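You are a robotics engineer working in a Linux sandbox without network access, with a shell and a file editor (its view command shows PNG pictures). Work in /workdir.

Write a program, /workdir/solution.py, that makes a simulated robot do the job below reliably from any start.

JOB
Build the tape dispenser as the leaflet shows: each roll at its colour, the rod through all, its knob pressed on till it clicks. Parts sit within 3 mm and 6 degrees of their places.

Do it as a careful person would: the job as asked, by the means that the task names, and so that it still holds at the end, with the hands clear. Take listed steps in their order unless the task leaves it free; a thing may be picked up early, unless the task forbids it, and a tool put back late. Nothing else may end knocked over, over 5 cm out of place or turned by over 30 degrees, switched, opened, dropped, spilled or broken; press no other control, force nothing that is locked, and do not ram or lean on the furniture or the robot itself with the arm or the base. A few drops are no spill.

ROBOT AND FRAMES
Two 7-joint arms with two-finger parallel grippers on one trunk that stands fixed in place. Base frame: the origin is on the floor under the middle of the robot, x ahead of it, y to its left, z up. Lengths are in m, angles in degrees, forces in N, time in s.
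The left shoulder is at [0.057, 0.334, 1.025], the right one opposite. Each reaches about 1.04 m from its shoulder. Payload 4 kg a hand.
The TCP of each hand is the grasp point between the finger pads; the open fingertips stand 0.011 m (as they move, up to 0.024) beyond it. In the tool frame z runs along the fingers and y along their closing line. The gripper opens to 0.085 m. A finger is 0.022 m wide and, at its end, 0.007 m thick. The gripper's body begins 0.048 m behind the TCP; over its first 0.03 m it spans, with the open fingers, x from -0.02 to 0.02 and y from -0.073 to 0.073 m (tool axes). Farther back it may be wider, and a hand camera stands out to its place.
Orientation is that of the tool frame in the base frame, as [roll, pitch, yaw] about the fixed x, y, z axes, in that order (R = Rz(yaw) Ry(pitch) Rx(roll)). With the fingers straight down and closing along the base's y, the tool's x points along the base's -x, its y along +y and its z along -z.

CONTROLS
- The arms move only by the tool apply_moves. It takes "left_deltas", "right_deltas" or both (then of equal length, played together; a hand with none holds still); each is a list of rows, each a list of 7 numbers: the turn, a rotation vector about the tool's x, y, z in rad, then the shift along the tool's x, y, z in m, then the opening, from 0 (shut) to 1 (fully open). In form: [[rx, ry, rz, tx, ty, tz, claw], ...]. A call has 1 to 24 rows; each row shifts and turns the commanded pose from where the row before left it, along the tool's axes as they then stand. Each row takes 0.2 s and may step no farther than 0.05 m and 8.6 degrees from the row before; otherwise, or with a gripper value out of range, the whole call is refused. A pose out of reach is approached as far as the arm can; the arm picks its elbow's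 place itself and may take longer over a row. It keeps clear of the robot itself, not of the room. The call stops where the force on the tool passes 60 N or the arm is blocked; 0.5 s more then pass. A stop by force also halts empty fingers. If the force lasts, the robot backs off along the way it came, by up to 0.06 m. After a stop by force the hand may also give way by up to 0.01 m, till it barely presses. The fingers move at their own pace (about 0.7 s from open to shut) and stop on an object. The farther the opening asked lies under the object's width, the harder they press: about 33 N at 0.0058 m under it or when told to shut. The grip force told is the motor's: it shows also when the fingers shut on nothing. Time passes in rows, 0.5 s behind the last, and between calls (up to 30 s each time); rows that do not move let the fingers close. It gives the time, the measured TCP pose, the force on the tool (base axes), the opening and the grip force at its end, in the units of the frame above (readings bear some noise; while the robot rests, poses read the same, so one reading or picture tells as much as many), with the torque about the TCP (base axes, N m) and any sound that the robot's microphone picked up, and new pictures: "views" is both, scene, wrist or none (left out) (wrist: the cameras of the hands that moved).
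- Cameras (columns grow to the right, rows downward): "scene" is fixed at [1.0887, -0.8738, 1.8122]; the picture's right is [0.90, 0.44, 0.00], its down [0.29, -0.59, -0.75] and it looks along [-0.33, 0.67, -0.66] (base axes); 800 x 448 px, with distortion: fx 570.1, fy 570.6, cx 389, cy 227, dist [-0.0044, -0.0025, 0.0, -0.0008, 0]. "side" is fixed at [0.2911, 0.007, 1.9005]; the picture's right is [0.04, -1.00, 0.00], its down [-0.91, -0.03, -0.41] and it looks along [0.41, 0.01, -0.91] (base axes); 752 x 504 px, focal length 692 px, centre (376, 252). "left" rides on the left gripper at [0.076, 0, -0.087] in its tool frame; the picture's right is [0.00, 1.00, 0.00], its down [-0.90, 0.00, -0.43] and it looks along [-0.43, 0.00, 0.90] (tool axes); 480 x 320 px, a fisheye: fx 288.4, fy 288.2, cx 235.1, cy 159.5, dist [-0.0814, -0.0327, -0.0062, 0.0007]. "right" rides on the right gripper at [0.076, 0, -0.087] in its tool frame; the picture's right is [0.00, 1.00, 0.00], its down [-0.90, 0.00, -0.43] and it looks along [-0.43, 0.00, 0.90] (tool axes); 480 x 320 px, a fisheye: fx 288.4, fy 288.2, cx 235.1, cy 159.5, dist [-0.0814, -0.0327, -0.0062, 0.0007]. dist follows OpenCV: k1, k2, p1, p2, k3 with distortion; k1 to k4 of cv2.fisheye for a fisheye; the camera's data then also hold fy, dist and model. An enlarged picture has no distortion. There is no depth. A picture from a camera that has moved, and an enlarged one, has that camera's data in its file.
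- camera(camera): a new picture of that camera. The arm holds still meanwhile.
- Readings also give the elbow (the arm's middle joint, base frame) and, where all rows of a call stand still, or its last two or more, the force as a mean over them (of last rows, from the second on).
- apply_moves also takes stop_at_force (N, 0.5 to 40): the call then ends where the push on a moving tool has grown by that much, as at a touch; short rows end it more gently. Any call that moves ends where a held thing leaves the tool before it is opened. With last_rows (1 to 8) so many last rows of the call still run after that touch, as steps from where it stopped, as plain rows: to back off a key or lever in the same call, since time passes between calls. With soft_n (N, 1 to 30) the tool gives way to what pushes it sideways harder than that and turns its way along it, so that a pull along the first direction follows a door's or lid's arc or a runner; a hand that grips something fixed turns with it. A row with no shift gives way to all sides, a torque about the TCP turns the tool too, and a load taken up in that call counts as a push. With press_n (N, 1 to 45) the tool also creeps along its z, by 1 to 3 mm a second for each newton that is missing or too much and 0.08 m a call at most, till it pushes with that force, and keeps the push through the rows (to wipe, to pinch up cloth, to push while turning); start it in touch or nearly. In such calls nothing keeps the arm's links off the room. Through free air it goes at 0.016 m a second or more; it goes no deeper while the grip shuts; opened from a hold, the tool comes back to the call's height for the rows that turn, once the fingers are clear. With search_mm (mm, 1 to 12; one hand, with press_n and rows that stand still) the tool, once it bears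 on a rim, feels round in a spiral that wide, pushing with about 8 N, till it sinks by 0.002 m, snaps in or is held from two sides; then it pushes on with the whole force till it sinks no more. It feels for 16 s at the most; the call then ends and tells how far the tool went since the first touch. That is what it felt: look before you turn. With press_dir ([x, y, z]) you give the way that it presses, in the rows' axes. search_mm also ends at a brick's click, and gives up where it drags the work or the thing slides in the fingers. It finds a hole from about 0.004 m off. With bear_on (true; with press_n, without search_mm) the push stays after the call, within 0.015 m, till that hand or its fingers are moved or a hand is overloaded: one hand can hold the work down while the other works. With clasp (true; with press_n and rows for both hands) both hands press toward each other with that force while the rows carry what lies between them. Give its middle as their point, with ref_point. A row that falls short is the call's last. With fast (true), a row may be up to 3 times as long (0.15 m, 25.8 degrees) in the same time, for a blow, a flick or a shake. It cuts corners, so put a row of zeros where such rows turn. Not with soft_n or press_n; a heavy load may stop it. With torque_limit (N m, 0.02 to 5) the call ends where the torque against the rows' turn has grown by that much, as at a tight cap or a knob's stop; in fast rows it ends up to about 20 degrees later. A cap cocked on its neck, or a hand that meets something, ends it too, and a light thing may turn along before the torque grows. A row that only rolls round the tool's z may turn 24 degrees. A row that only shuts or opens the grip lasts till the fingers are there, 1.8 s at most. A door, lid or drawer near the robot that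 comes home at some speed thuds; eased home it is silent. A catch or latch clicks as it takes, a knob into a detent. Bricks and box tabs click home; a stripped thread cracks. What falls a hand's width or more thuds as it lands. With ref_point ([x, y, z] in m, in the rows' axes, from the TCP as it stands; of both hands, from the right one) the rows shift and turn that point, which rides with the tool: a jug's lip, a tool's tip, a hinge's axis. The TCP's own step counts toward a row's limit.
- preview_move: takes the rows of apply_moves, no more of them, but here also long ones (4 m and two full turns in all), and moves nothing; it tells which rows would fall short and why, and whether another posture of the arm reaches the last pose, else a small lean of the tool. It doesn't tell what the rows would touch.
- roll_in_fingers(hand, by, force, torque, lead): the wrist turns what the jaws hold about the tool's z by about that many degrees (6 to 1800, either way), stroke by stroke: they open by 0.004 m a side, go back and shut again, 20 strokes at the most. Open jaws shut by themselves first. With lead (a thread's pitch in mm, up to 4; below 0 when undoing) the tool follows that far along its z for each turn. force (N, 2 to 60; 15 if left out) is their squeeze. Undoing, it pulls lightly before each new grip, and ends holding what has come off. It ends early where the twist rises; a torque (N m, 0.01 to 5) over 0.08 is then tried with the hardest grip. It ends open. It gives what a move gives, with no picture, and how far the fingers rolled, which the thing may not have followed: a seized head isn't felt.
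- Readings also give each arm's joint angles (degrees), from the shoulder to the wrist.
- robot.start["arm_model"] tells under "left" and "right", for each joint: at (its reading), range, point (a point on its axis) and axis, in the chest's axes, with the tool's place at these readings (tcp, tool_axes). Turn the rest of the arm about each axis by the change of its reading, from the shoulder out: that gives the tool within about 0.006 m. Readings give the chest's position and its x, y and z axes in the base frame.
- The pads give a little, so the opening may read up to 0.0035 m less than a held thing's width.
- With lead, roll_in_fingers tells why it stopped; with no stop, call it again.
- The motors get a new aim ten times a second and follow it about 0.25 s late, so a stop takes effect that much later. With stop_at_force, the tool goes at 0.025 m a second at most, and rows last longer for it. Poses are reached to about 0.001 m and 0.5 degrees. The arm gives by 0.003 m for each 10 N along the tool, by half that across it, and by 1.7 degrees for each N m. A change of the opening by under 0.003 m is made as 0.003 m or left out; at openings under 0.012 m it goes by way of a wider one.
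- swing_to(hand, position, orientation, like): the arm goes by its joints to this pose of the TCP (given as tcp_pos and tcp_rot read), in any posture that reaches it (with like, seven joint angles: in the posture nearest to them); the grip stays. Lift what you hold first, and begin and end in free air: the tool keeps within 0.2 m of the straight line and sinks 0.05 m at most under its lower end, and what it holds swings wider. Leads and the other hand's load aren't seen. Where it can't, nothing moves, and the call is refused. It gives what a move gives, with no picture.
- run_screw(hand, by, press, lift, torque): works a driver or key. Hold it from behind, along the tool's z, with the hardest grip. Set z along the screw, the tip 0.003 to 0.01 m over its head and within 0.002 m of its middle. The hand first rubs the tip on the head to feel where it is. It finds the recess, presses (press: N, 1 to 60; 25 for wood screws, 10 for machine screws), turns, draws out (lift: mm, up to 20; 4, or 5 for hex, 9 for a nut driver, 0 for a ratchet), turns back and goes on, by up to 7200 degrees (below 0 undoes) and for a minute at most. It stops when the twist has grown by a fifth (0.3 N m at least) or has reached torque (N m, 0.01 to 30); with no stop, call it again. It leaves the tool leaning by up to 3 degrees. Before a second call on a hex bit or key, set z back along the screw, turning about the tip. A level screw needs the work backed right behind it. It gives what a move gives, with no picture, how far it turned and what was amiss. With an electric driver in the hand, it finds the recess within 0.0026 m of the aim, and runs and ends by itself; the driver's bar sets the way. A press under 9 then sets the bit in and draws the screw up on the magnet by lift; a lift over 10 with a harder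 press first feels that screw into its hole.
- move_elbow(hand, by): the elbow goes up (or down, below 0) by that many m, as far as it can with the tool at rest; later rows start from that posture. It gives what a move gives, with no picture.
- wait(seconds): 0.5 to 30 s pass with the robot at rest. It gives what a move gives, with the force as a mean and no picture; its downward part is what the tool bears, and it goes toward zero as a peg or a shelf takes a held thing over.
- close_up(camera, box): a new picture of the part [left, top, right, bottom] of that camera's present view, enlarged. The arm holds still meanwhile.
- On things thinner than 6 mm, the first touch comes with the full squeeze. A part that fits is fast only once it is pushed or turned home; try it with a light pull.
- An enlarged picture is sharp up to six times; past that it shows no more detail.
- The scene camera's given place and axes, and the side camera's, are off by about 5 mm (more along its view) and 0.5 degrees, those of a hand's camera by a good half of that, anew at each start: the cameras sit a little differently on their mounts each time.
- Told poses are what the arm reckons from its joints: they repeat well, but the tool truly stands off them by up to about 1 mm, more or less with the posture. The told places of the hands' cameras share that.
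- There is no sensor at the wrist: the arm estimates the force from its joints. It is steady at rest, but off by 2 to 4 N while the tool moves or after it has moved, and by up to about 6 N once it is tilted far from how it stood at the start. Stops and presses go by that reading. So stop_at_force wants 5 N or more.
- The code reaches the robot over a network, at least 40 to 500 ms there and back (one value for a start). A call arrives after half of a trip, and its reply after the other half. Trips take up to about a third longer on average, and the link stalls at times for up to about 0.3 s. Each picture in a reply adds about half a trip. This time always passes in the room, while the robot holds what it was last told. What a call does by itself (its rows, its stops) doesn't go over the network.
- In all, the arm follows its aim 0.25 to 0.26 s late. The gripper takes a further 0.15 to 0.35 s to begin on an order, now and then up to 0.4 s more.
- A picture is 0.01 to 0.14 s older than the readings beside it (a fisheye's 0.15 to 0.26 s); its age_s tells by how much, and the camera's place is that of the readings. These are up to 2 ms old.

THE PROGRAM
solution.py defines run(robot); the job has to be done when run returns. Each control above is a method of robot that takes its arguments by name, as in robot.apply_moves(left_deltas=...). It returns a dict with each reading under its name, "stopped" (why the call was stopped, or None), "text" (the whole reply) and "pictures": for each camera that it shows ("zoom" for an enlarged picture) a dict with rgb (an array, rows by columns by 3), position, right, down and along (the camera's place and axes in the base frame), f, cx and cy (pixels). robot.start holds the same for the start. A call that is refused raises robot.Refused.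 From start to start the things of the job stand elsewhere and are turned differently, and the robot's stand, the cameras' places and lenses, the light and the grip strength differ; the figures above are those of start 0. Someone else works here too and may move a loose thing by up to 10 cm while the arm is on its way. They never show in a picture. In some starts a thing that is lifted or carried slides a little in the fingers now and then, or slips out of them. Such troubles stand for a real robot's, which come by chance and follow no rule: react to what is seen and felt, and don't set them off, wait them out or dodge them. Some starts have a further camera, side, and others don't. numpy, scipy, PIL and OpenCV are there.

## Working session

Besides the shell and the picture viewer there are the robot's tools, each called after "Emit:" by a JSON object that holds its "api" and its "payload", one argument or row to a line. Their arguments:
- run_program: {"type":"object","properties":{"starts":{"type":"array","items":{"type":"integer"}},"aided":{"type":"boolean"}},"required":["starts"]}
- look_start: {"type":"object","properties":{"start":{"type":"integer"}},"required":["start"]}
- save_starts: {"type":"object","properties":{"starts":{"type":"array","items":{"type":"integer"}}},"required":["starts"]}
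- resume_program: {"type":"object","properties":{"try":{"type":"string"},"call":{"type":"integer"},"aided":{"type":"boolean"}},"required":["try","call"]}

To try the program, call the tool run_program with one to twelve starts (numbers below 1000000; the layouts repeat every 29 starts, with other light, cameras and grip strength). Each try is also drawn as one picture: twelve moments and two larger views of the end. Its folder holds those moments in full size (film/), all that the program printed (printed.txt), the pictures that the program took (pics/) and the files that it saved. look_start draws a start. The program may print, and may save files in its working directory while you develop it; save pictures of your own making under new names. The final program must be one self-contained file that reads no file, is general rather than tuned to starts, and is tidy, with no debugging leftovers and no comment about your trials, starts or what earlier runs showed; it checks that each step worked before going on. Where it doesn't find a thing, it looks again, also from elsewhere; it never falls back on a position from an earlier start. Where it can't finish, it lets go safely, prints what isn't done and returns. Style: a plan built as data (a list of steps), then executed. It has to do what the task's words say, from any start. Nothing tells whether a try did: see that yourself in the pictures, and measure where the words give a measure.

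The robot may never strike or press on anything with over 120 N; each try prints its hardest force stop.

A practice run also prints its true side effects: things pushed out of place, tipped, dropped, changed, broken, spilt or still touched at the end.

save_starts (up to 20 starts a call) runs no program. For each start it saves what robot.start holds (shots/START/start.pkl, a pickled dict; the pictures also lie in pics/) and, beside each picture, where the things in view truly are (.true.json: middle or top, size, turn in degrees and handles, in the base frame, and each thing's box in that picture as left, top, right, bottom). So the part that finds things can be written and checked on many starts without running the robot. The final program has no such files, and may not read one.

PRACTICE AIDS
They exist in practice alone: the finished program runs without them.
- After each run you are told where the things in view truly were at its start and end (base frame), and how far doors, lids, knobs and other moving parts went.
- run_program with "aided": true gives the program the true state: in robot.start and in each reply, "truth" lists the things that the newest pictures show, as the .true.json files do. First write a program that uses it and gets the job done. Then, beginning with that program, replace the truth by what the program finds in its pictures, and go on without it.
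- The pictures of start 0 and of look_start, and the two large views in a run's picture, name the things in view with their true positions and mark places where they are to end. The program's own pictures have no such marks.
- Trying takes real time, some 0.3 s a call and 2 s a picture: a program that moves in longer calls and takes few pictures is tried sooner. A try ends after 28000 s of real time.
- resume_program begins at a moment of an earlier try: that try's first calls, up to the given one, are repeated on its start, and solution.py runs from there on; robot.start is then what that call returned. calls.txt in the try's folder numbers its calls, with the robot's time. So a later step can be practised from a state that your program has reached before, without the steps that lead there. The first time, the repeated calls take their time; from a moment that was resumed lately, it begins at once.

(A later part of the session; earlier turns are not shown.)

Emit:
{"api": "run_program", "payload": {
  "starts": [19,20,21,22,23,24],
  "aided": true
}}

```text
start 19: the program ran to its end; ended at 650 s after 339 calls; force stops 0; side effects: satin red on the floor; picture: runs/025_start19/film.png
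truly, at the start (base frame, m): dispenser base middle [0.723, 0.109, 0.752], turned -91.0 degrees; partition middle [0.735, 0.455, 0.771], turned -90.0 degrees; partition middle [0.735, 0.417, 0.771], turned -90.0 degrees; partition middle [0.735, 0.379, 0.771], turned -90.0 degrees; partition middle [0.735, 0.341, 0.771], turned -90.0 degrees; partition middle [0.735, 0.303, 0.771], turned -90.0 degrees; partition middle [0.735, 0.265, 0.771], turned -90.0 degrees; satin roll middle [0.706, -0.245, 0.772], turned -89.0 degrees; satin roll middle [0.704, -0.092, 0.772], turned -89.0 degrees; satin roll middle [0.706, -0.296, 0.772], turned -89.0 degrees; satin roll middle [0.705, -0.194, 0.772], turned -89.0 degrees; satin roll middle [0.704, -0.143, 0.772], turned -89.0 degrees; steel rod middle [0.61, -0.196, 0.758], turned -179.0 degrees; rod knob middle [0.643, 0.314, 0.755], turned 0.0 degrees; satin roll tray middle [0.666, -0.194, 0.749], turned -89.0 degrees
truly, at the end (base frame, m): dispenser base middle [0.723, 0.108, 0.752], turned -91.0 degrees; partition middle [0.722, 0.022, 0.775], turned -91.0 degrees; partition middle [0.723, 0.056, 0.775], turned -91.0 degrees; partition middle [0.724, 0.091, 0.775], turned -91.0 degrees; partition middle [0.724, 0.125, 0.775], turned -91.0 degrees; partition middle [0.725, 0.16, 0.775], turned -91.0 degrees; partition middle [0.725, 0.195, 0.775], turned -91.0 degrees; satin roll middle [0.724, 0.178, 0.782], turned -91.0 degrees; satin roll middle [0.305, -0.666, 0.028], turned -5.0 degrees; satin roll middle [0.706, -0.296, 0.772], turned -89.0 degrees; satin roll middle [0.705, -0.194, 0.772], turned -89.0 degrees; satin roll middle [0.704, -0.143, 0.772], turned -89.0 degrees; steel rod middle [0.61,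 -0.196, 0.758], turned -179.0 degrees; rod knob middle [0.643, 0.313, 0.755], turned -2.0 degrees; yellow t-shirt middle [0.778, -0.556, 0.77], its own corners (two of the hem, then the upper outer ends) [[0.767, -0.524, 0.749], [0.76, -0.55, 0.741], [0.692, -0.614, 0.741], [0.878, -0.529, 0.742]], the middle of its top edge [0.795, -0.6, 0.742], 21% lying open; satin roll tray middle [0.666, -0.194, 0.749], turned -89.0 degrees
partition into slot 3: test drop 0.6
test: base belief moved at partition into slot 4
partition into slot 6: test drop 0.4
roll onto mark 2: test drop 0.6
roll onto mark 2: the red roll is nowhere to be seen
roll onto mark 2: the red roll is nowhere to be seen
roll onto mark 2: the red roll is nowhere to be seen
roll onto mark 2: the red roll is nowhere to be seen
roll onto mark 2: the red roll is nowhere to be seen
roll onto mark 2: the red roll is nowhere to be seen
roll onto mark 2: the red roll is nowhere to be seen
Not done: roll onto mark 2; roll onto mark 3; roll onto mark 4; roll onto mark 5; rod through all; knob onto the rod; knob pressed till it clicks; last look at rod, rolls and knob; hands clear

start 20: the program ran to its end; ended at 1076 s after 564 calls; force stops 0; side effects: none; picture: runs/025_start20/film.png
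truly, at the start (base frame, m): dispenser base middle [0.721, 0.104, 0.752], turned -85.0 degrees; partition middle [0.735, 0.459, 0.771], turned -93.0 degrees; partition middle [0.732, 0.421, 0.771], turned -93.0 degrees; partition middle [0.73, 0.383, 0.771], turned -93.0 degrees; partition middle [0.728, 0.346, 0.771], turned -93.0 degrees; partition middle [0.726, 0.308, 0.771], turned -93.0 degrees; partition middle [0.723, 0.27, 0.771], turned -93.0 degrees; satin roll middle [0.737, -0.241, 0.772], turned -88.0 degrees; satin roll middle [0.732, -0.088, 0.772], turned -88.0 degrees; satin roll middle [0.739, -0.292, 0.772], turned -88.0 degrees; satin roll middle [0.735, -0.19, 0.772], turned -88.0 degrees; satin roll middle [0.734, -0.139, 0.772], turned -88.0 degrees; steel rod middle [0.64, -0.194, 0.758], turned -178.0 degrees; rod knob middle [0.635, 0.324, 0.755], turned -3.0 degrees; partition tray middle [0.694, 0.367, 0.748], turned -93.0 degrees
truly, at the end (base frame, m): dispenser base middle [0.722, 0.105, 0.752], turned -86.0 degrees; partition middle [0.729, 0.019, 0.775], turned -86.0 degrees; partition middle [0.726, 0.053, 0.775], turned -85.0 degrees; partition middle [0.724, 0.088, 0.775], turned -85.0 degrees; partition middle [0.721, 0.122, 0.775], turned -86.0 degrees; partition middle [0.718, 0.157, 0.775], turned -85.0 degrees; partition middle [0.716, 0.191, 0.775], turned -86.0 degrees; satin roll middle [0.717, 0.175, 0.782], turned -86.0 degrees; satin roll middle [0.719, 0.14, 0.782], turned -86.0 degrees; satin roll middle [0.722, 0.105, 0.782], turned -86.0 degrees; satin roll middle [0.725, 0.071, 0.782], turned -86.0 degrees; satin roll middle [0.727, 0.036, 0.782], turned -86.0 degrees; steel rod middle [0.686, -0.144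, 0.756], turned -179.0 degrees; rod knob middle [0.635, 0.324, 0.755], turned -3.0 degrees; satin roll tray middle [0.696, -0.191, 0.749], turned -88.0 degrees; yellow t-shirt middle [0.778, -0.556, 0.77], its own corners (two of the hem, then the upper outer ends) [[0.767, -0.524, 0.749], [0.76, -0.55, 0.741], [0.692, -0.614, 0.741], [0.878, -0.529, 0.742]], the middle of its top edge [0.795, -0.6, 0.742], 21% lying open
test: base belief moved at partition into slot 1
partition into slot 5: test drop 0.5
partition into slot 6: test drop 1.0
roll onto mark 1: test drop 0.1
roll onto mark 4: test drop 0.1
rod through all: test drop 0.6
rod through all: the rod is not where it was
rod through all: the fingers did not close on the rod as they should
rod through all: the fingers did not close on the rod as they should
rod through all: the fingers did not close on the rod as they should
rod through all: the rod is not where it was
rod through all: the rod is not where it was
rod through all: the rod is not where it was
Not done: rod through all; knob onto the rod; knob pressed till it clicks; last look at rod, rolls and knob; hands clear

start 21: the program ran to its end; ended at 1129 s after 647 calls; force stops 0; side effects: none; picture: runs/025_start21/film.png
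truly, at the start (base frame, m): dispenser base middle [0.717, 0.085, 0.752], turned -74.0 degrees; partition middle [0.722, 0.454, 0.771], turned -89.0 degrees; partition middle [0.723, 0.416, 0.771], turned -89.0 degrees; partition middle [0.724, 0.378, 0.771], turned -89.0 degrees; partition middle [0.724, 0.34, 0.771], turned -89.0 degrees; partition middle [0.725, 0.302, 0.771], turned -89.0 degrees; partition middle [0.725, 0.264, 0.771], turned -89.0 degrees; satin roll middle [0.733, -0.239, 0.772], turned -80.0 degrees; satin roll middle [0.708, -0.088, 0.772], turned -80.0 degrees; satin roll middle [0.741, -0.289, 0.772], turned -80.0 degrees; satin roll middle [0.725, -0.188, 0.772], turned -80.0 degrees; satin roll middle [0.716, -0.138, 0.772], turned -80.0 degrees; steel rod middle [0.631, -0.205, 0.758], turned -170.0 degrees; rod knob middle [0.633, 0.312, 0.755], turned 1.0 degrees; satin roll tray middle [0.687, -0.195, 0.749], turned -80.0 degrees
truly, at the end (base frame, m): dispenser base middle [0.72, 0.086, 0.752], turned -74.0 degrees; partition middle [0.744, 0.003, 0.775], turned -74.0 degrees; partition middle [0.734, 0.037, 0.775], turned 106.0 degrees; partition middle [0.724, 0.07, 0.775], turned -74.0 degrees; partition middle [0.715, 0.103, 0.775], turned -74.0 degrees; partition middle [0.705, 0.136, 0.775], turned -74.0 degrees; partition middle [0.696, 0.169, 0.775], turned -74.0 degrees; satin roll middle [0.7, 0.153, 0.782], turned -74.0 degrees; satin roll middle [0.71, 0.12, 0.782], turned -74.0 degrees; satin roll middle [0.72, 0.088, 0.782], turned -73.0 degrees; satin roll middle [0.73, 0.052, 0.782], turned -74.0 degrees; satin roll middle [0.739, 0.02, 0.782], turned -74.0 degrees; steel rod middle [0.719, 0.083, 0.785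], turned 16.0 degrees; rod knob middle [0.69, 0.185, 0.785], turned 16.0 degrees; partition tray middle [0.689, 0.356, 0.748], turned -89.0 degrees; yellow t-shirt middle [0.778, -0.556, 0.77], its own corners (two of the hem, then the upper outer ends) [[0.767, -0.524, 0.749], [0.76, -0.55, 0.741], [0.692, -0.614, 0.741], [0.878, -0.529, 0.742]], the middle of its top edge [0.795, -0.6, 0.742], 21% lying open
test: base belief moved at partition into slot 3
partition into slot 3: test drop 0.1
partition into slot 5: test drop 0.4
roll onto mark 1: test drop 0.4
roll onto mark 1: the white roll cannot be gripped where it lies
roll onto mark 1: the white roll does not sit in its place
roll onto mark 5: the blue roll slipped out of the right hand
rod through all: test drop 0.5
rod through all: the rod has to go back on its stand for a new grip
rod through all: test drop in hole 3
knob onto the rod: test drop 0.4
The dispenser is built.

start 22: the program ran to its end; ended at 1335 s after 712 calls; force stops 0; side effects: none; picture: runs/025_start22/film.png
truly, at the start (base frame, m): dispenser base middle [0.709, 0.193, 0.752], turned -111.0 degrees; partition middle [0.735, 0.555, 0.771], turned -90.0 degrees; partition middle [0.735, 0.517, 0.771], turned -90.0 degrees; partition middle [0.735, 0.479, 0.771], turned -90.0 degrees; partition middle [0.735, 0.441, 0.771], turned -90.0 degrees; partition middle [0.735, 0.403, 0.771], turned -90.0 degrees; partition middle [0.735, 0.365, 0.771], turned -90.0 degrees; satin roll middle [0.708, -0.137, 0.772], turned -91.0 degrees; satin roll middle [0.71, 0.016, 0.772], turned -91.0 degrees; satin roll middle [0.707, -0.188, 0.772], turned -91.0 degrees; satin roll middle [0.709, -0.086, 0.772], turned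 -91.0 degrees; satin roll middle [0.71, -0.035, 0.772], turned -91.0 degrees; steel rod middle [0.614, -0.086, 0.758], turned 179.0 degrees; rod knob middle [0.644, 0.414, 0.755], turned 0.0 degrees; partition tray middle [0.7, 0.46, 0.748], turned -90.0 degrees; satin roll tray middle [0.67, -0.086, 0.749], turned -91.0 degrees
truly, at the end (base frame, m): dispenser base middle [0.713, 0.172, 0.752], turned -110.0 degrees; partition middle [0.695, 0.123, 0.775], turned -110.0 degrees; partition middle [0.684, 0.09, 0.775], turned -110.0 degrees; partition middle [0.707, 0.155, 0.775], turned -110.0 degrees; partition middle [0.731, 0.221, 0.775], turned -110.0 degrees; partition middle [0.719, 0.188, 0.775], turned -110.0 degrees; partition middle [0.743, 0.253, 0.775], turned -110.0 degrees; satin roll middle [0.737, 0.237, 0.782], turned -110.0 degrees; satin roll middle [0.725, 0.204, 0.782], turned -110.0 degrees; satin roll middle [0.713, 0.172, 0.782], turned -110.0 degrees; satin roll middle [0.701, 0.14, 0.782], turned -110.0 degrees; satin roll middle [0.689, 0.107, 0.782], turned -112.0 degrees; steel rod middle [0.649, -0.004, 0.781], turned -79.0 degrees; rod knob middle [0.657, 0.376, 0.755], turned -6.0 degrees; satin roll tray middle [0.662, -0.101, 0.749], turned -89.0 degrees; partition tray middle [0.719, 0.416, 0.748], turned -96.0 degrees
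partition into slot 2: test drop 0.0
partition into slot 2: the partition cannot be gripped where it lies
partition into slot 2: the partition cannot be gripped where it lies
partition into slot 2: the partition cannot be gripped where it lies
test: base belief moved at partition into slot 3
partition into slot 3: the partition is not where it was
partition into slot 4: the partition is not where it was
partition into slot 5: the partition is not where it was
partition into slot 5: test drop 0.1
partition into slot 6: the partition is not where it was
roll onto mark 3: test drop 0.6
roll onto mark 4: test drop 0.0
rod through all: test drop 0.7
rod through all: the rod's tip cannot be brought before the hole
rod through all: test drop in hole 0
rod through all: the right hand did not get where it was sent
rod through all: the right hand did not get where it was sent
rod through all: the right hand did not get where it was sent
rod through all: the right hand did not get where it was sent
rod through all: the right hand did not get where it was sent
Not done: rod through all; knob onto the rod; knob pressed till it clicks; last look at rod, rolls and knob; hands clear

start 23: the program ran to its end; ended at 970 s after 520 calls; force stops 0; side effects: none; picture: runs/025_start23/film.png
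truly, at the start (base frame, m): dispenser base middle [0.721, 0.084, 0.752], turned -82.0 degrees; partition middle [0.699, 0.457, 0.771], turned -79.0 degrees; partition middle [0.707, 0.42, 0.771], turned -79.0 degrees; partition middle [0.714, 0.383, 0.771], turned -79.0 degrees; partition middle [0.722, 0.345, 0.771], turned -79.0 degrees; partition middle [0.729, 0.308, 0.771], turned -79.0 degrees; partition middle [0.737, 0.271, 0.771], turned -79.0 degrees; satin roll middle [0.742, -0.24, 0.772], turned -73.0 degrees; satin roll middle [0.697, -0.094, 0.772], turned -73.0 degrees; satin roll middle [0.757, -0.289, 0.772], turned -73.0 degrees; satin roll middle [0.727, -0.191, 0.772], turned -73.0 degrees; satin roll middle [0.712, -0.143, 0.772], turned -73.0 degrees; steel rod middle [0.636, -0.22, 0.758], turned -163.0 degrees; rod knob middle [0.637, 0.301, 0.755], turned 11.0 degrees; satin roll tray middle [0.69, -0.203, 0.749], turned -73.0 degrees; partition tray middle [0.684, 0.357, 0.748], turned -79.0 degrees
truly, at the end (base frame, m): dispenser base middle [0.722, 0.084, 0.752], turned -82.0 degrees; partition middle [0.734, -0.002, 0.775], turned -82.0 degrees; partition middle [0.729, 0.033, 0.775], turned -82.0 degrees; partition middle [0.724, 0.067, 0.775], turned -82.0 degrees; partition middle [0.719, 0.101, 0.775], turned -82.0 degrees; partition middle [0.714, 0.135, 0.775], turned -82.0 degrees; partition middle [0.71, 0.17, 0.775], turned -82.0 degrees; satin roll middle [0.742, -0.24, 0.772], turned -73.0 degrees; satin roll middle [0.697, -0.094, 0.772], turned -73.0 degrees; satin roll middle [0.757, -0.289, 0.772], turned -73.0 degrees; satin roll middle [0.727, -0.191, 0.772], turned -73.0 degrees; satin roll middle [0.712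, -0.143, 0.772], turned -73.0 degrees; steel rod middle [0.636, -0.22, 0.758], turned -163.0 degrees; rod knob middle [0.637, 0.301, 0.755], turned 12.0 degrees; satin roll tray middle [0.69, -0.203, 0.749], turned -73.0 degrees; yellow t-shirt middle [0.778, -0.556, 0.77], its own corners (two of the hem, then the upper outer ends) [[0.767, -0.524, 0.749], [0.76, -0.55, 0.741], [0.692, -0.614, 0.741], [0.878, -0.529, 0.742]], the middle of its top edge [0.795, -0.6, 0.742], 21% lying open
test: base belief moved at partition into slot 2
partition into slot 2: test drop 0.7
partition into slot 2: the right hand did not get where it was sent
While clearing the right hand: the right hand did not get where it was sent
partition into slot 2: the partition is not where it was
While clearing the right hand: the right hand did not get where it was sent
partition into slot 2: the partition cannot be gripped where it lies
partition into slot 3: test drop 0.1
roll onto mark 1: the white roll is not where it was
roll onto mark 1: the white roll is not where it was
roll onto mark 1: the white roll is not where it was
roll onto mark 1: the white roll is not where it was
roll onto mark 1: the white roll is not where it was
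roll onto mark 1: the white roll is not where it was
roll onto mark 1: the white roll is not where it was
roll onto mark 1: the white roll is not where it was
Not done: roll onto mark 1; roll onto mark 2; roll onto mark 3; roll onto mark 4; roll onto mark 5; rod through all; knob onto the rod; knob pressed till it clicks; last look at rod, rolls and knob; hands clear

start 24: the program ran to its end; ended at 1117 s after 703 calls; force stops 0; side effects: none; picture: runs/025_start24/film.png
truly, at the start (base frame, m): dispenser base middle [0.713, 0.043, 0.752], turned -90.0 degrees; partition middle [0.721, 0.407, 0.771], turned -96.0 degrees; partition middle [0.717, 0.369, 0.771], turned -96.0 degrees; partition middle [0.713, 0.331, 0.771], turned -96.0 degrees; partition middle [0.708, 0.293, 0.771], turned -96.0 degrees; partition middle [0.704, 0.256, 0.771], turned -96.0 degrees; partition middle [0.7, 0.218, 0.771], turned -96.0 degrees; satin roll middle [0.703, -0.292, 0.772], turned -92.0 degrees; satin roll middle [0.708, -0.139, 0.772], turned -92.0 degrees; satin roll middle [0.702, -0.343, 0.772], turned -92.0 degrees; satin roll middle [0.705, -0.241, 0.772], turned -92.0 degrees; satin roll middle [0.706, -0.19, 0.772], turned -92.0 degrees; steel rod middle [0.61, -0.239, 0.758], turned 178.0 degrees; rod knob middle [0.614, 0.277, 0.755], turned -6.0 degrees; partition tray middle [0.676, 0.316, 0.748], turned -96.0 degrees; satin roll tray middle [0.666, -0.24, 0.749], turned -92.0 degrees
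truly, at the end (base frame, m): dispenser base middle [0.72, 0.042, 0.752], turned -90.0 degrees; partition middle [0.719, -0.045, 0.775], turned -90.0 degrees; partition middle [0.719, -0.01, 0.775], turned -90.0 degrees; partition middle [0.719, 0.025, 0.775], turned -91.0 degrees; partition middle [0.72, 0.059, 0.775], turned -91.0 degrees; partition middle [0.72, 0.094, 0.775], turned -90.0 degrees; partition middle [0.72, 0.128, 0.775], turned -90.0 degrees; satin roll middle [0.72, 0.112, 0.782], turned -90.0 degrees; satin roll middle [0.72, 0.077, 0.782], turned -90.0 degrees; satin roll middle [0.72, 0.042, 0.782], turned -90.0 degrees; satin roll middle [0.719, 0.006, 0.782], turned -90.0 degrees; satin roll middle [0.719, -0.028, 0.782], turned 90.0 degrees; steel rod middle [0.718, 0.039, 0.785], turned 179.0 degrees; rod knob middle [0.719, 0.145, 0.785], turned -1.0 degrees; partition tray middle [0.676, 0.316, 0.748], turned -96.0 degrees; satin roll tray middle [0.664, -0.241, 0.749], turned -92.0 degrees
test: base belief moved at partition into slot 1
partition into slot 2: test drop 0.5
partition into slot 2: the partition does not go in
partition into slot 3: test drop 0.6
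roll onto mark 3: test drop 0.6
roll onto mark 5: test drop 0.5
roll onto mark 5: the blue roll cannot be gripped where it lies
rod through all: test drop 0.7
rod through all: test drop in hole 1
rod through all: the rod has to go back on its stand for a new grip
knob onto the rod: test drop 0.4
knob onto the rod: the knob has to go back on its stand for a new grip
last look at rod, rolls and knob: the knob does not sit in its place
The dispenser is built.
```

```bash
cd /workdir && ls && wc -l src/* && cat mk.sh && ls runs 2>/dev/null | tail; ls -d */ | head -50
```

```text
__pycache__
dev_draw.py
dev_ik.py
dev_load.py
dev_shape.py
dev_src.py
dev_tail.py
ed.py
exp10.py
exp11.py
exp3.py
exp4.py
exp5.py
exp6.py
exp7.py
exp8.py
exp9.py
exp_lib.py
lg.sh
lgs.sh
mk.sh
mont.py
pics
runs
score.py
shots
show.py
solution.py
src
src_017
src_022
src_024
src_old
start0
t1.py
t_base.py
t_base2.py
t_col.py
t_dbg.py
t_edge.py
t_exam.py
t_fing.py
t_fits.py
t_hole.py
t_inv.py
t_ov.py
t_q.py
t_reach.py
t_rod.py
t_rod2.py
t_rod3.py
t_rod4.py
t_rod5.py
t_rod6.py
t_rod7.py
t_roll.py
t_search.py
t_v.py
tmp
trk.py
   14 src/00_head.py
  115 src/10_geometry.py
   30 src/20_parts.py
   50 src/30_picture.py
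   55 src/32_looks.py
  128 src/34_fit.py
  113 src/35_search.py
  163 src/36_models.py
  115 src/40_grasps.py
  207 src/50_hand.py
  233 src/60_scene.py
  419 src/70_job.py
   40 src/80_plan.py
 1682 total
#!/bin/sh
cd /workdir; cat src/[0-9]*.py > solution.py; [ "$1" = final ] || cat dev_tail.py $1 >> solution.py; python -m py_compile solution.py && wc -l solution.py
024_start16
024_start17
024_start18
024_start9
025_start19
025_start20
025_start21
025_start22
025_start23
025_start24
__pycache__/
pics/
runs/
shots/
src/
src_017/
src_022/
src_024/
src_old/
start0/
tmp/
```

```bash
cd /workdir && cat src/00_head.py src/10_geometry.py src/20_parts.py src/30_picture.py src/32_looks.py
```

```text
"""Builds the tape dispenser: partitions, rolls, rod and knob, in the leaflet's order."""

import functools
import itertools
from dataclasses import dataclass

import cv2
import numpy as np
from scipy.linalg import eigh
from scipy.optimize import least_squares
from scipy.spatial import ConvexHull
from scipy.spatial.transform import Rotation


# ---------------------------------------------------------------- geometry

def pose(position=(0, 0, 0), rotation=np.eye(3)):
    matrix = np.eye(4)
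    matrix[:3, :3], matrix[:3, 3] = rotation, position
    return matrix


def turn(axis, degrees):
    return pose(rotation=Rotation.from_euler(axis, degrees, degrees=True).as_matrix())


def shift(x=0.0, y=0.0, z=0.0):
    return pose((x, y, z))


def lean(degrees):
    """Tips downward fingers forward."""
    return turn("y", -degrees)


def twist(vector):
    """The pose with this shift (first three) and rotation vector (last three)."""
    return pose(vector[:3], Rotation.from_rotvec(vector[3:]).as_matrix())


def inv(frame):
    return pose(-frame[:3, :3].T @ frame[:3, 3], frame[:3, :3].T)


def apply(frame, points):
    return np.asarray(points) @ frame[:3, :3].T + frame[:3, 3]


def unit(vectors):
    return vectors / np.maximum(np.linalg.norm(vectors, axis=-1, keepdims=True), 1e-12)


def rotation_between(a, b):
    return Rotation.from_matrix(a[:3, :3].T @ b[:3, :3]).as_rotvec()


def gap(a, b):
    """Distance (m) and angle (degrees) between two poses."""
    return np.linalg.norm(a[:3, 3] - b[:3, 3]), np.degrees(np.linalg.norm(rotation_between(a, b)))


def halfway(a, b):
    return pose((a[:3, 3] + b[:3, 3]) / 2, a[:3, :3] @ Rotation.from_rotvec(rotation_between(a, b) / 2).as_matrix())


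def heading(frame):
    """The yaw, in degrees, that the frame's y axis has from the base's y."""
    return np.degrees(np.arctan2(-frame[0, 1], frame[1, 1]))


def upright(position, yaw):
    return pose(position) @ turn("z", yaw)


class Solid:
    """A convex solid."""

    def __init__(self, vertices, planes=None, surface=None):
        self.vertices = vertices
        self.planes = np.unique(ConvexHull(vertices).equations.round(6), axis=0) if planes is None else planes
        self.surface = np.vstack([vertices, self.creases[0]]) if surface is None else surface

    def at(self, frame):
        return Solid(apply(frame, self.vertices), self.planes @ inv(frame), apply(frame, self.surface))

    def distance(self, points):
        return (points @ self.planes[:, :3].T + self.planes[:, 3]).max(-1)

    def hides(self, points, eye, grown=0.0):
        """Which points lie in or behind the solid, as seen from the eye."""
        near = self.planes[:, :3] @ eye + self.planes[:, 3] - grown
        far = points @ self.planes[:, :3].T + self.planes[:, 3] - grown
        with np.errstate(divide="ignore", invalid="ignore"):
            cut = near / (near - far)
        enter = np.where((near > 0) & (far <= 0), cut, 0).max(1)
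        leave = np.where((near <= 0) & (far > 0), cut, 1).min(1)
        return ~((near > 0) & (far > 0)).any(1) & (enter < leave)

    def creases(self):
        """Points along the edges, each with the normals of its two faces and its stretch of the edge."""
        hull = ConvexHull(self.vertices)
        spacing = np.ptp(self.vertices, axis=0).max() / 10
        found = []
        for face, corners in enumerate(hull.simplices):
            for corner, neighbour in enumerate(hull.neighbors[face]):
                normals = hull.equations[[face, neighbour], :3]
                if face < neighbour and normals[0] @ normals[1] < 0.999:
                    start, end = self.vertices[np.delete(corners, corner)]
                    count = max(round(np.linalg.norm(end - start) / spacing), 1)
                    way = (end - start) / count
                    found += [(start + way * (i + 0.5), *normals, way) for i in range(count)]
        return np.array(found).swapaxes(0, 1)


def box(size, centre=(0, 0, 0)):
    return Solid(np.array(list(itertools.product((-0.5, 0.5), repeat=3))) * size + centre)


def disc(y, radius, sides=24):
    return lathe((y, radius), (1.0001 * y, radius), sides=sides)


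def lathe(*profile, sides=24):
    """A body of revolution about y, from (y, radius) pairs."""
    angles = np.linspace(0, 2 * np.pi, sides, endpoint=False)
    return Solid(np.vstack([np.c_[r * np.cos(angles), np.full(sides, y), r * np.sin(angles)] for y, r in profile]))


# ---------------------------------------------------------------- measures
# Every part's y axis runs along the rod once it is built in. The base's origin is the middle of its
# underside, with the marks on its -x side; the rod's is the middle of its head; the others' their middle.

TABLE = 0.74
WORK_AREA = np.array([(0.50, -0.60), (0.92, 0.72)])
CLEAR_HEIGHT = TABLE + 0.085        # above everything that stands there

BASE_SIZE = (0.104, 0.208, 0.024)
PITCH = 0.0347
SLOTS = [PITCH * (2.5 - i) for i in range(6)]       # from left to right
CRADLES = [PITCH * (2 - i) for i in range(5)]
MARK_X, MARK_SIZE = -0.0445, (0.012, 0.024, 0.00001)
PARTITION_SIZE, PARTITION_SEAT, PARTITION_TOP = (0.070, 0.006, 0.054), 0.035, 0.062
HOLE_HEIGHT, HOLE_RADIUS = 0.0467, 0.0052
ROLL_RADIUS, ROLL_WIDTH, ROLL_SEAT, CORE_RADIUS = 0.028, 0.0195, 0.042, 0.0142
ROLL_RELEASE = 0.0478               # the pads do not fit between the partitions
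ROD_RADIUS, ROD_TIP, HEAD_HALF = 0.004, 0.204, 0.010
KNOB_RADIUS, KNOB_HALF, KNOB_DEPTH = 0.011, 0.011, 0.012
ROD_HOME = SLOTS[-1] - PARTITION_SIZE[1] / 2 - HEAD_HALF
ROD_REST = 0.045                    # the height at which the rod lies in the holes
KNOB_ON_ROD = ROD_TIP + KNOB_HALF - KNOB_DEPTH
KNOB_TRIES = [(0, 0), (0, 0.0012), (0, -0.0012), (0.0012, 0.0005), (-0.0012, 0.0005), (0, 0.0024), (0, -0.0024)]

OPEN, PAD_LENGTH = 0.085, 0.0375
UPPER_ARM, FOREARM, WRIST_LENGTH = 0.4208, 0.3144, 0.3095
MOUNT = pose((0.0763, 0, -0.0867), Rotation.from_euler("zxy", (90, 0, -25.5), degrees=True).as_matrix())
CAMERA_AHEAD = pose(rotation=np.diag([1.0, -1.0, -1.0]))    # fingers down, closing along y, camera on the far side


# ---------------------------------------------------------------- pictures

class Picture:
    """A white-balanced picture with its camera's pose (x right, y down, z along) and lens."""

    def __init__(self, data, frame, white=(128, 128, 128), fingers=()):
        self.frame, self.eye, self.fingers = frame, frame[:3, 3], list(fingers)
        self.rgb = data["rgb"].astype(np.float32) / np.float32(white)
        self.size = np.array(self.rgb.shape[1::-1])
        self.focal = np.array([data["f"], data.get("fy", data["f"])])
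        self.centre = np.array([data["cx"], data["cy"]]) - 0.5
        self.model, self.dist = data.get("model"), data.get("dist")

    def project(self, points):
        local = (np.asarray(points) - self.eye) @ self.frame[:3, :3]
        flat = local[..., :2] / np.maximum(local[..., 2:], 1e-4)
        if self.model == "fisheye":
            radius = np.maximum(np.linalg.norm(flat, axis=-1, keepdims=True), 1e-9)
            angle = np.minimum(np.arctan(radius), 1.2)
            flat = flat * angle * np.polyval([*self.dist[::-1], 1], angle**2) / radius
        return flat * self.focal + self.centre

    def ground(self, pixels, heights):
        """Where the pixels' lines of sight come down to these heights."""
        flat = (pixels - self.centre) / self.focal
        if self.model == "fisheye":
            flat = cv2.fisheye.undistortPoints(flat[None], np.eye(3), np.array(self.dist))[0]
        sights = np.c_[flat, np.ones(len(flat))] @ self.frame[:3, :3].T
        return self.eye + sights * ((heights - self.eye[2]) / np.minimum(sights[:, 2], -1e-3))[:, None]

    def shows(self, pixels, margin=0):
        return np.all((pixels >= margin) & (pixels <= self.size - 1 - margin), axis=-1)

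    def sees(self, points, obstacles):
        hidden = [solid.hides(points, self.eye) for solid in [*obstacles, *self.fingers]]
        return self.shows(self.project(points), 2) & ~np.any(hidden, axis=0)

    def colours(self, points):
        return sample(self.rgb, self.project(points))

    def pixels_per_metre(self, point):
        return self.focal[0] / np.linalg.norm(point - self.eye)


def sample(image, pixels):
    grid = np.float32(pixels).reshape(-1, pixels.shape[-2], 2)
    values = cv2.remap(image, grid, None, cv2.INTER_LINEAR, borderMode=cv2.BORDER_REPLICATE)
    return values.reshape(pixels.shape[:-1] + image.shape[2:])


# ---------------------------------------------------------------- looks: how well colours suit a thing, from 0 to 1

def chroma(colours):
    logs = np.log(colours + 0.02)
    return np.stack([logs[..., 0] - logs[..., 1], logs[..., 2] - logs[..., 1]], axis=-1)


def table_white(rgb):
    """The colour of the grey table: the commonest tint of the picture."""
    colours = rgb[20:240:2, ::2].reshape(-1, 3).astype(np.float32)
    white = np.median(colours, axis=0)
    for width in (0.15, 0.1, 0.06, 0.04, 0.04):
        misses = np.linalg.norm(chroma(colours / white), axis=1)
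        white = np.median(colours[misses <= max(width, np.percentile(misses, 5))], axis=0)
    return white


def tinted(tint, width):
    return lambda colours: np.clip(1.2 - 1.2 * np.linalg.norm(chroma(colours) - tint, axis=-1) / width, 0, 1)


def ramp(colours, none, full):
    return np.clip(np.log((colours.mean(-1) + 0.02) / none) / np.log(full / none), 0, 1)


def white_look(colours):
    return tinted((0.02, 0.02), 0.25)(colours) * ramp(colours, 0.45, 1.5)


def black_look(colours):
    return np.maximum(tinted((0.02, 0.05), 0.27)(colours) * ramp(colours, 1.2, 0.33), ramp(colours, 0.32, 0.2))


def not_wood(colours):
    return 1 - BASE_LOOK(colours)


def mark_look(colour):
    return tinted(COLOURS[colour], 0.35 if colour == "white" else 0.65)


def edge_score(look, inside, outside):
    contrast = np.linalg.norm(outside - inside, axis=-1) / (inside.mean(-1) + outside.mean(-1) + 0.05)
    return np.maximum(look(inside) - look(outside), look(inside) * np.minimum(1.5 * contrast, 0.45))


BASE_LOOK = tinted((0.29, -0.5), 0.45)
PARTITION_LOOK = tinted((0.17, -0.32), 0.28)
HEAD_LOOK = tinted((0.31, -0.35), 0.35)
STEEL_ON_WOOD = tinted((0.0, 0.05), 0.35)
CORE_LOOK = tinted((0.27, -0.32), 0.35)
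COLOURS = {"white": (0.02, 0.02), "red": (1.09, -0.04), "yellow": (0.17, -1.1),
           "green": (-0.53, -0.5), "blue": (-0.38, 0.58)}
```

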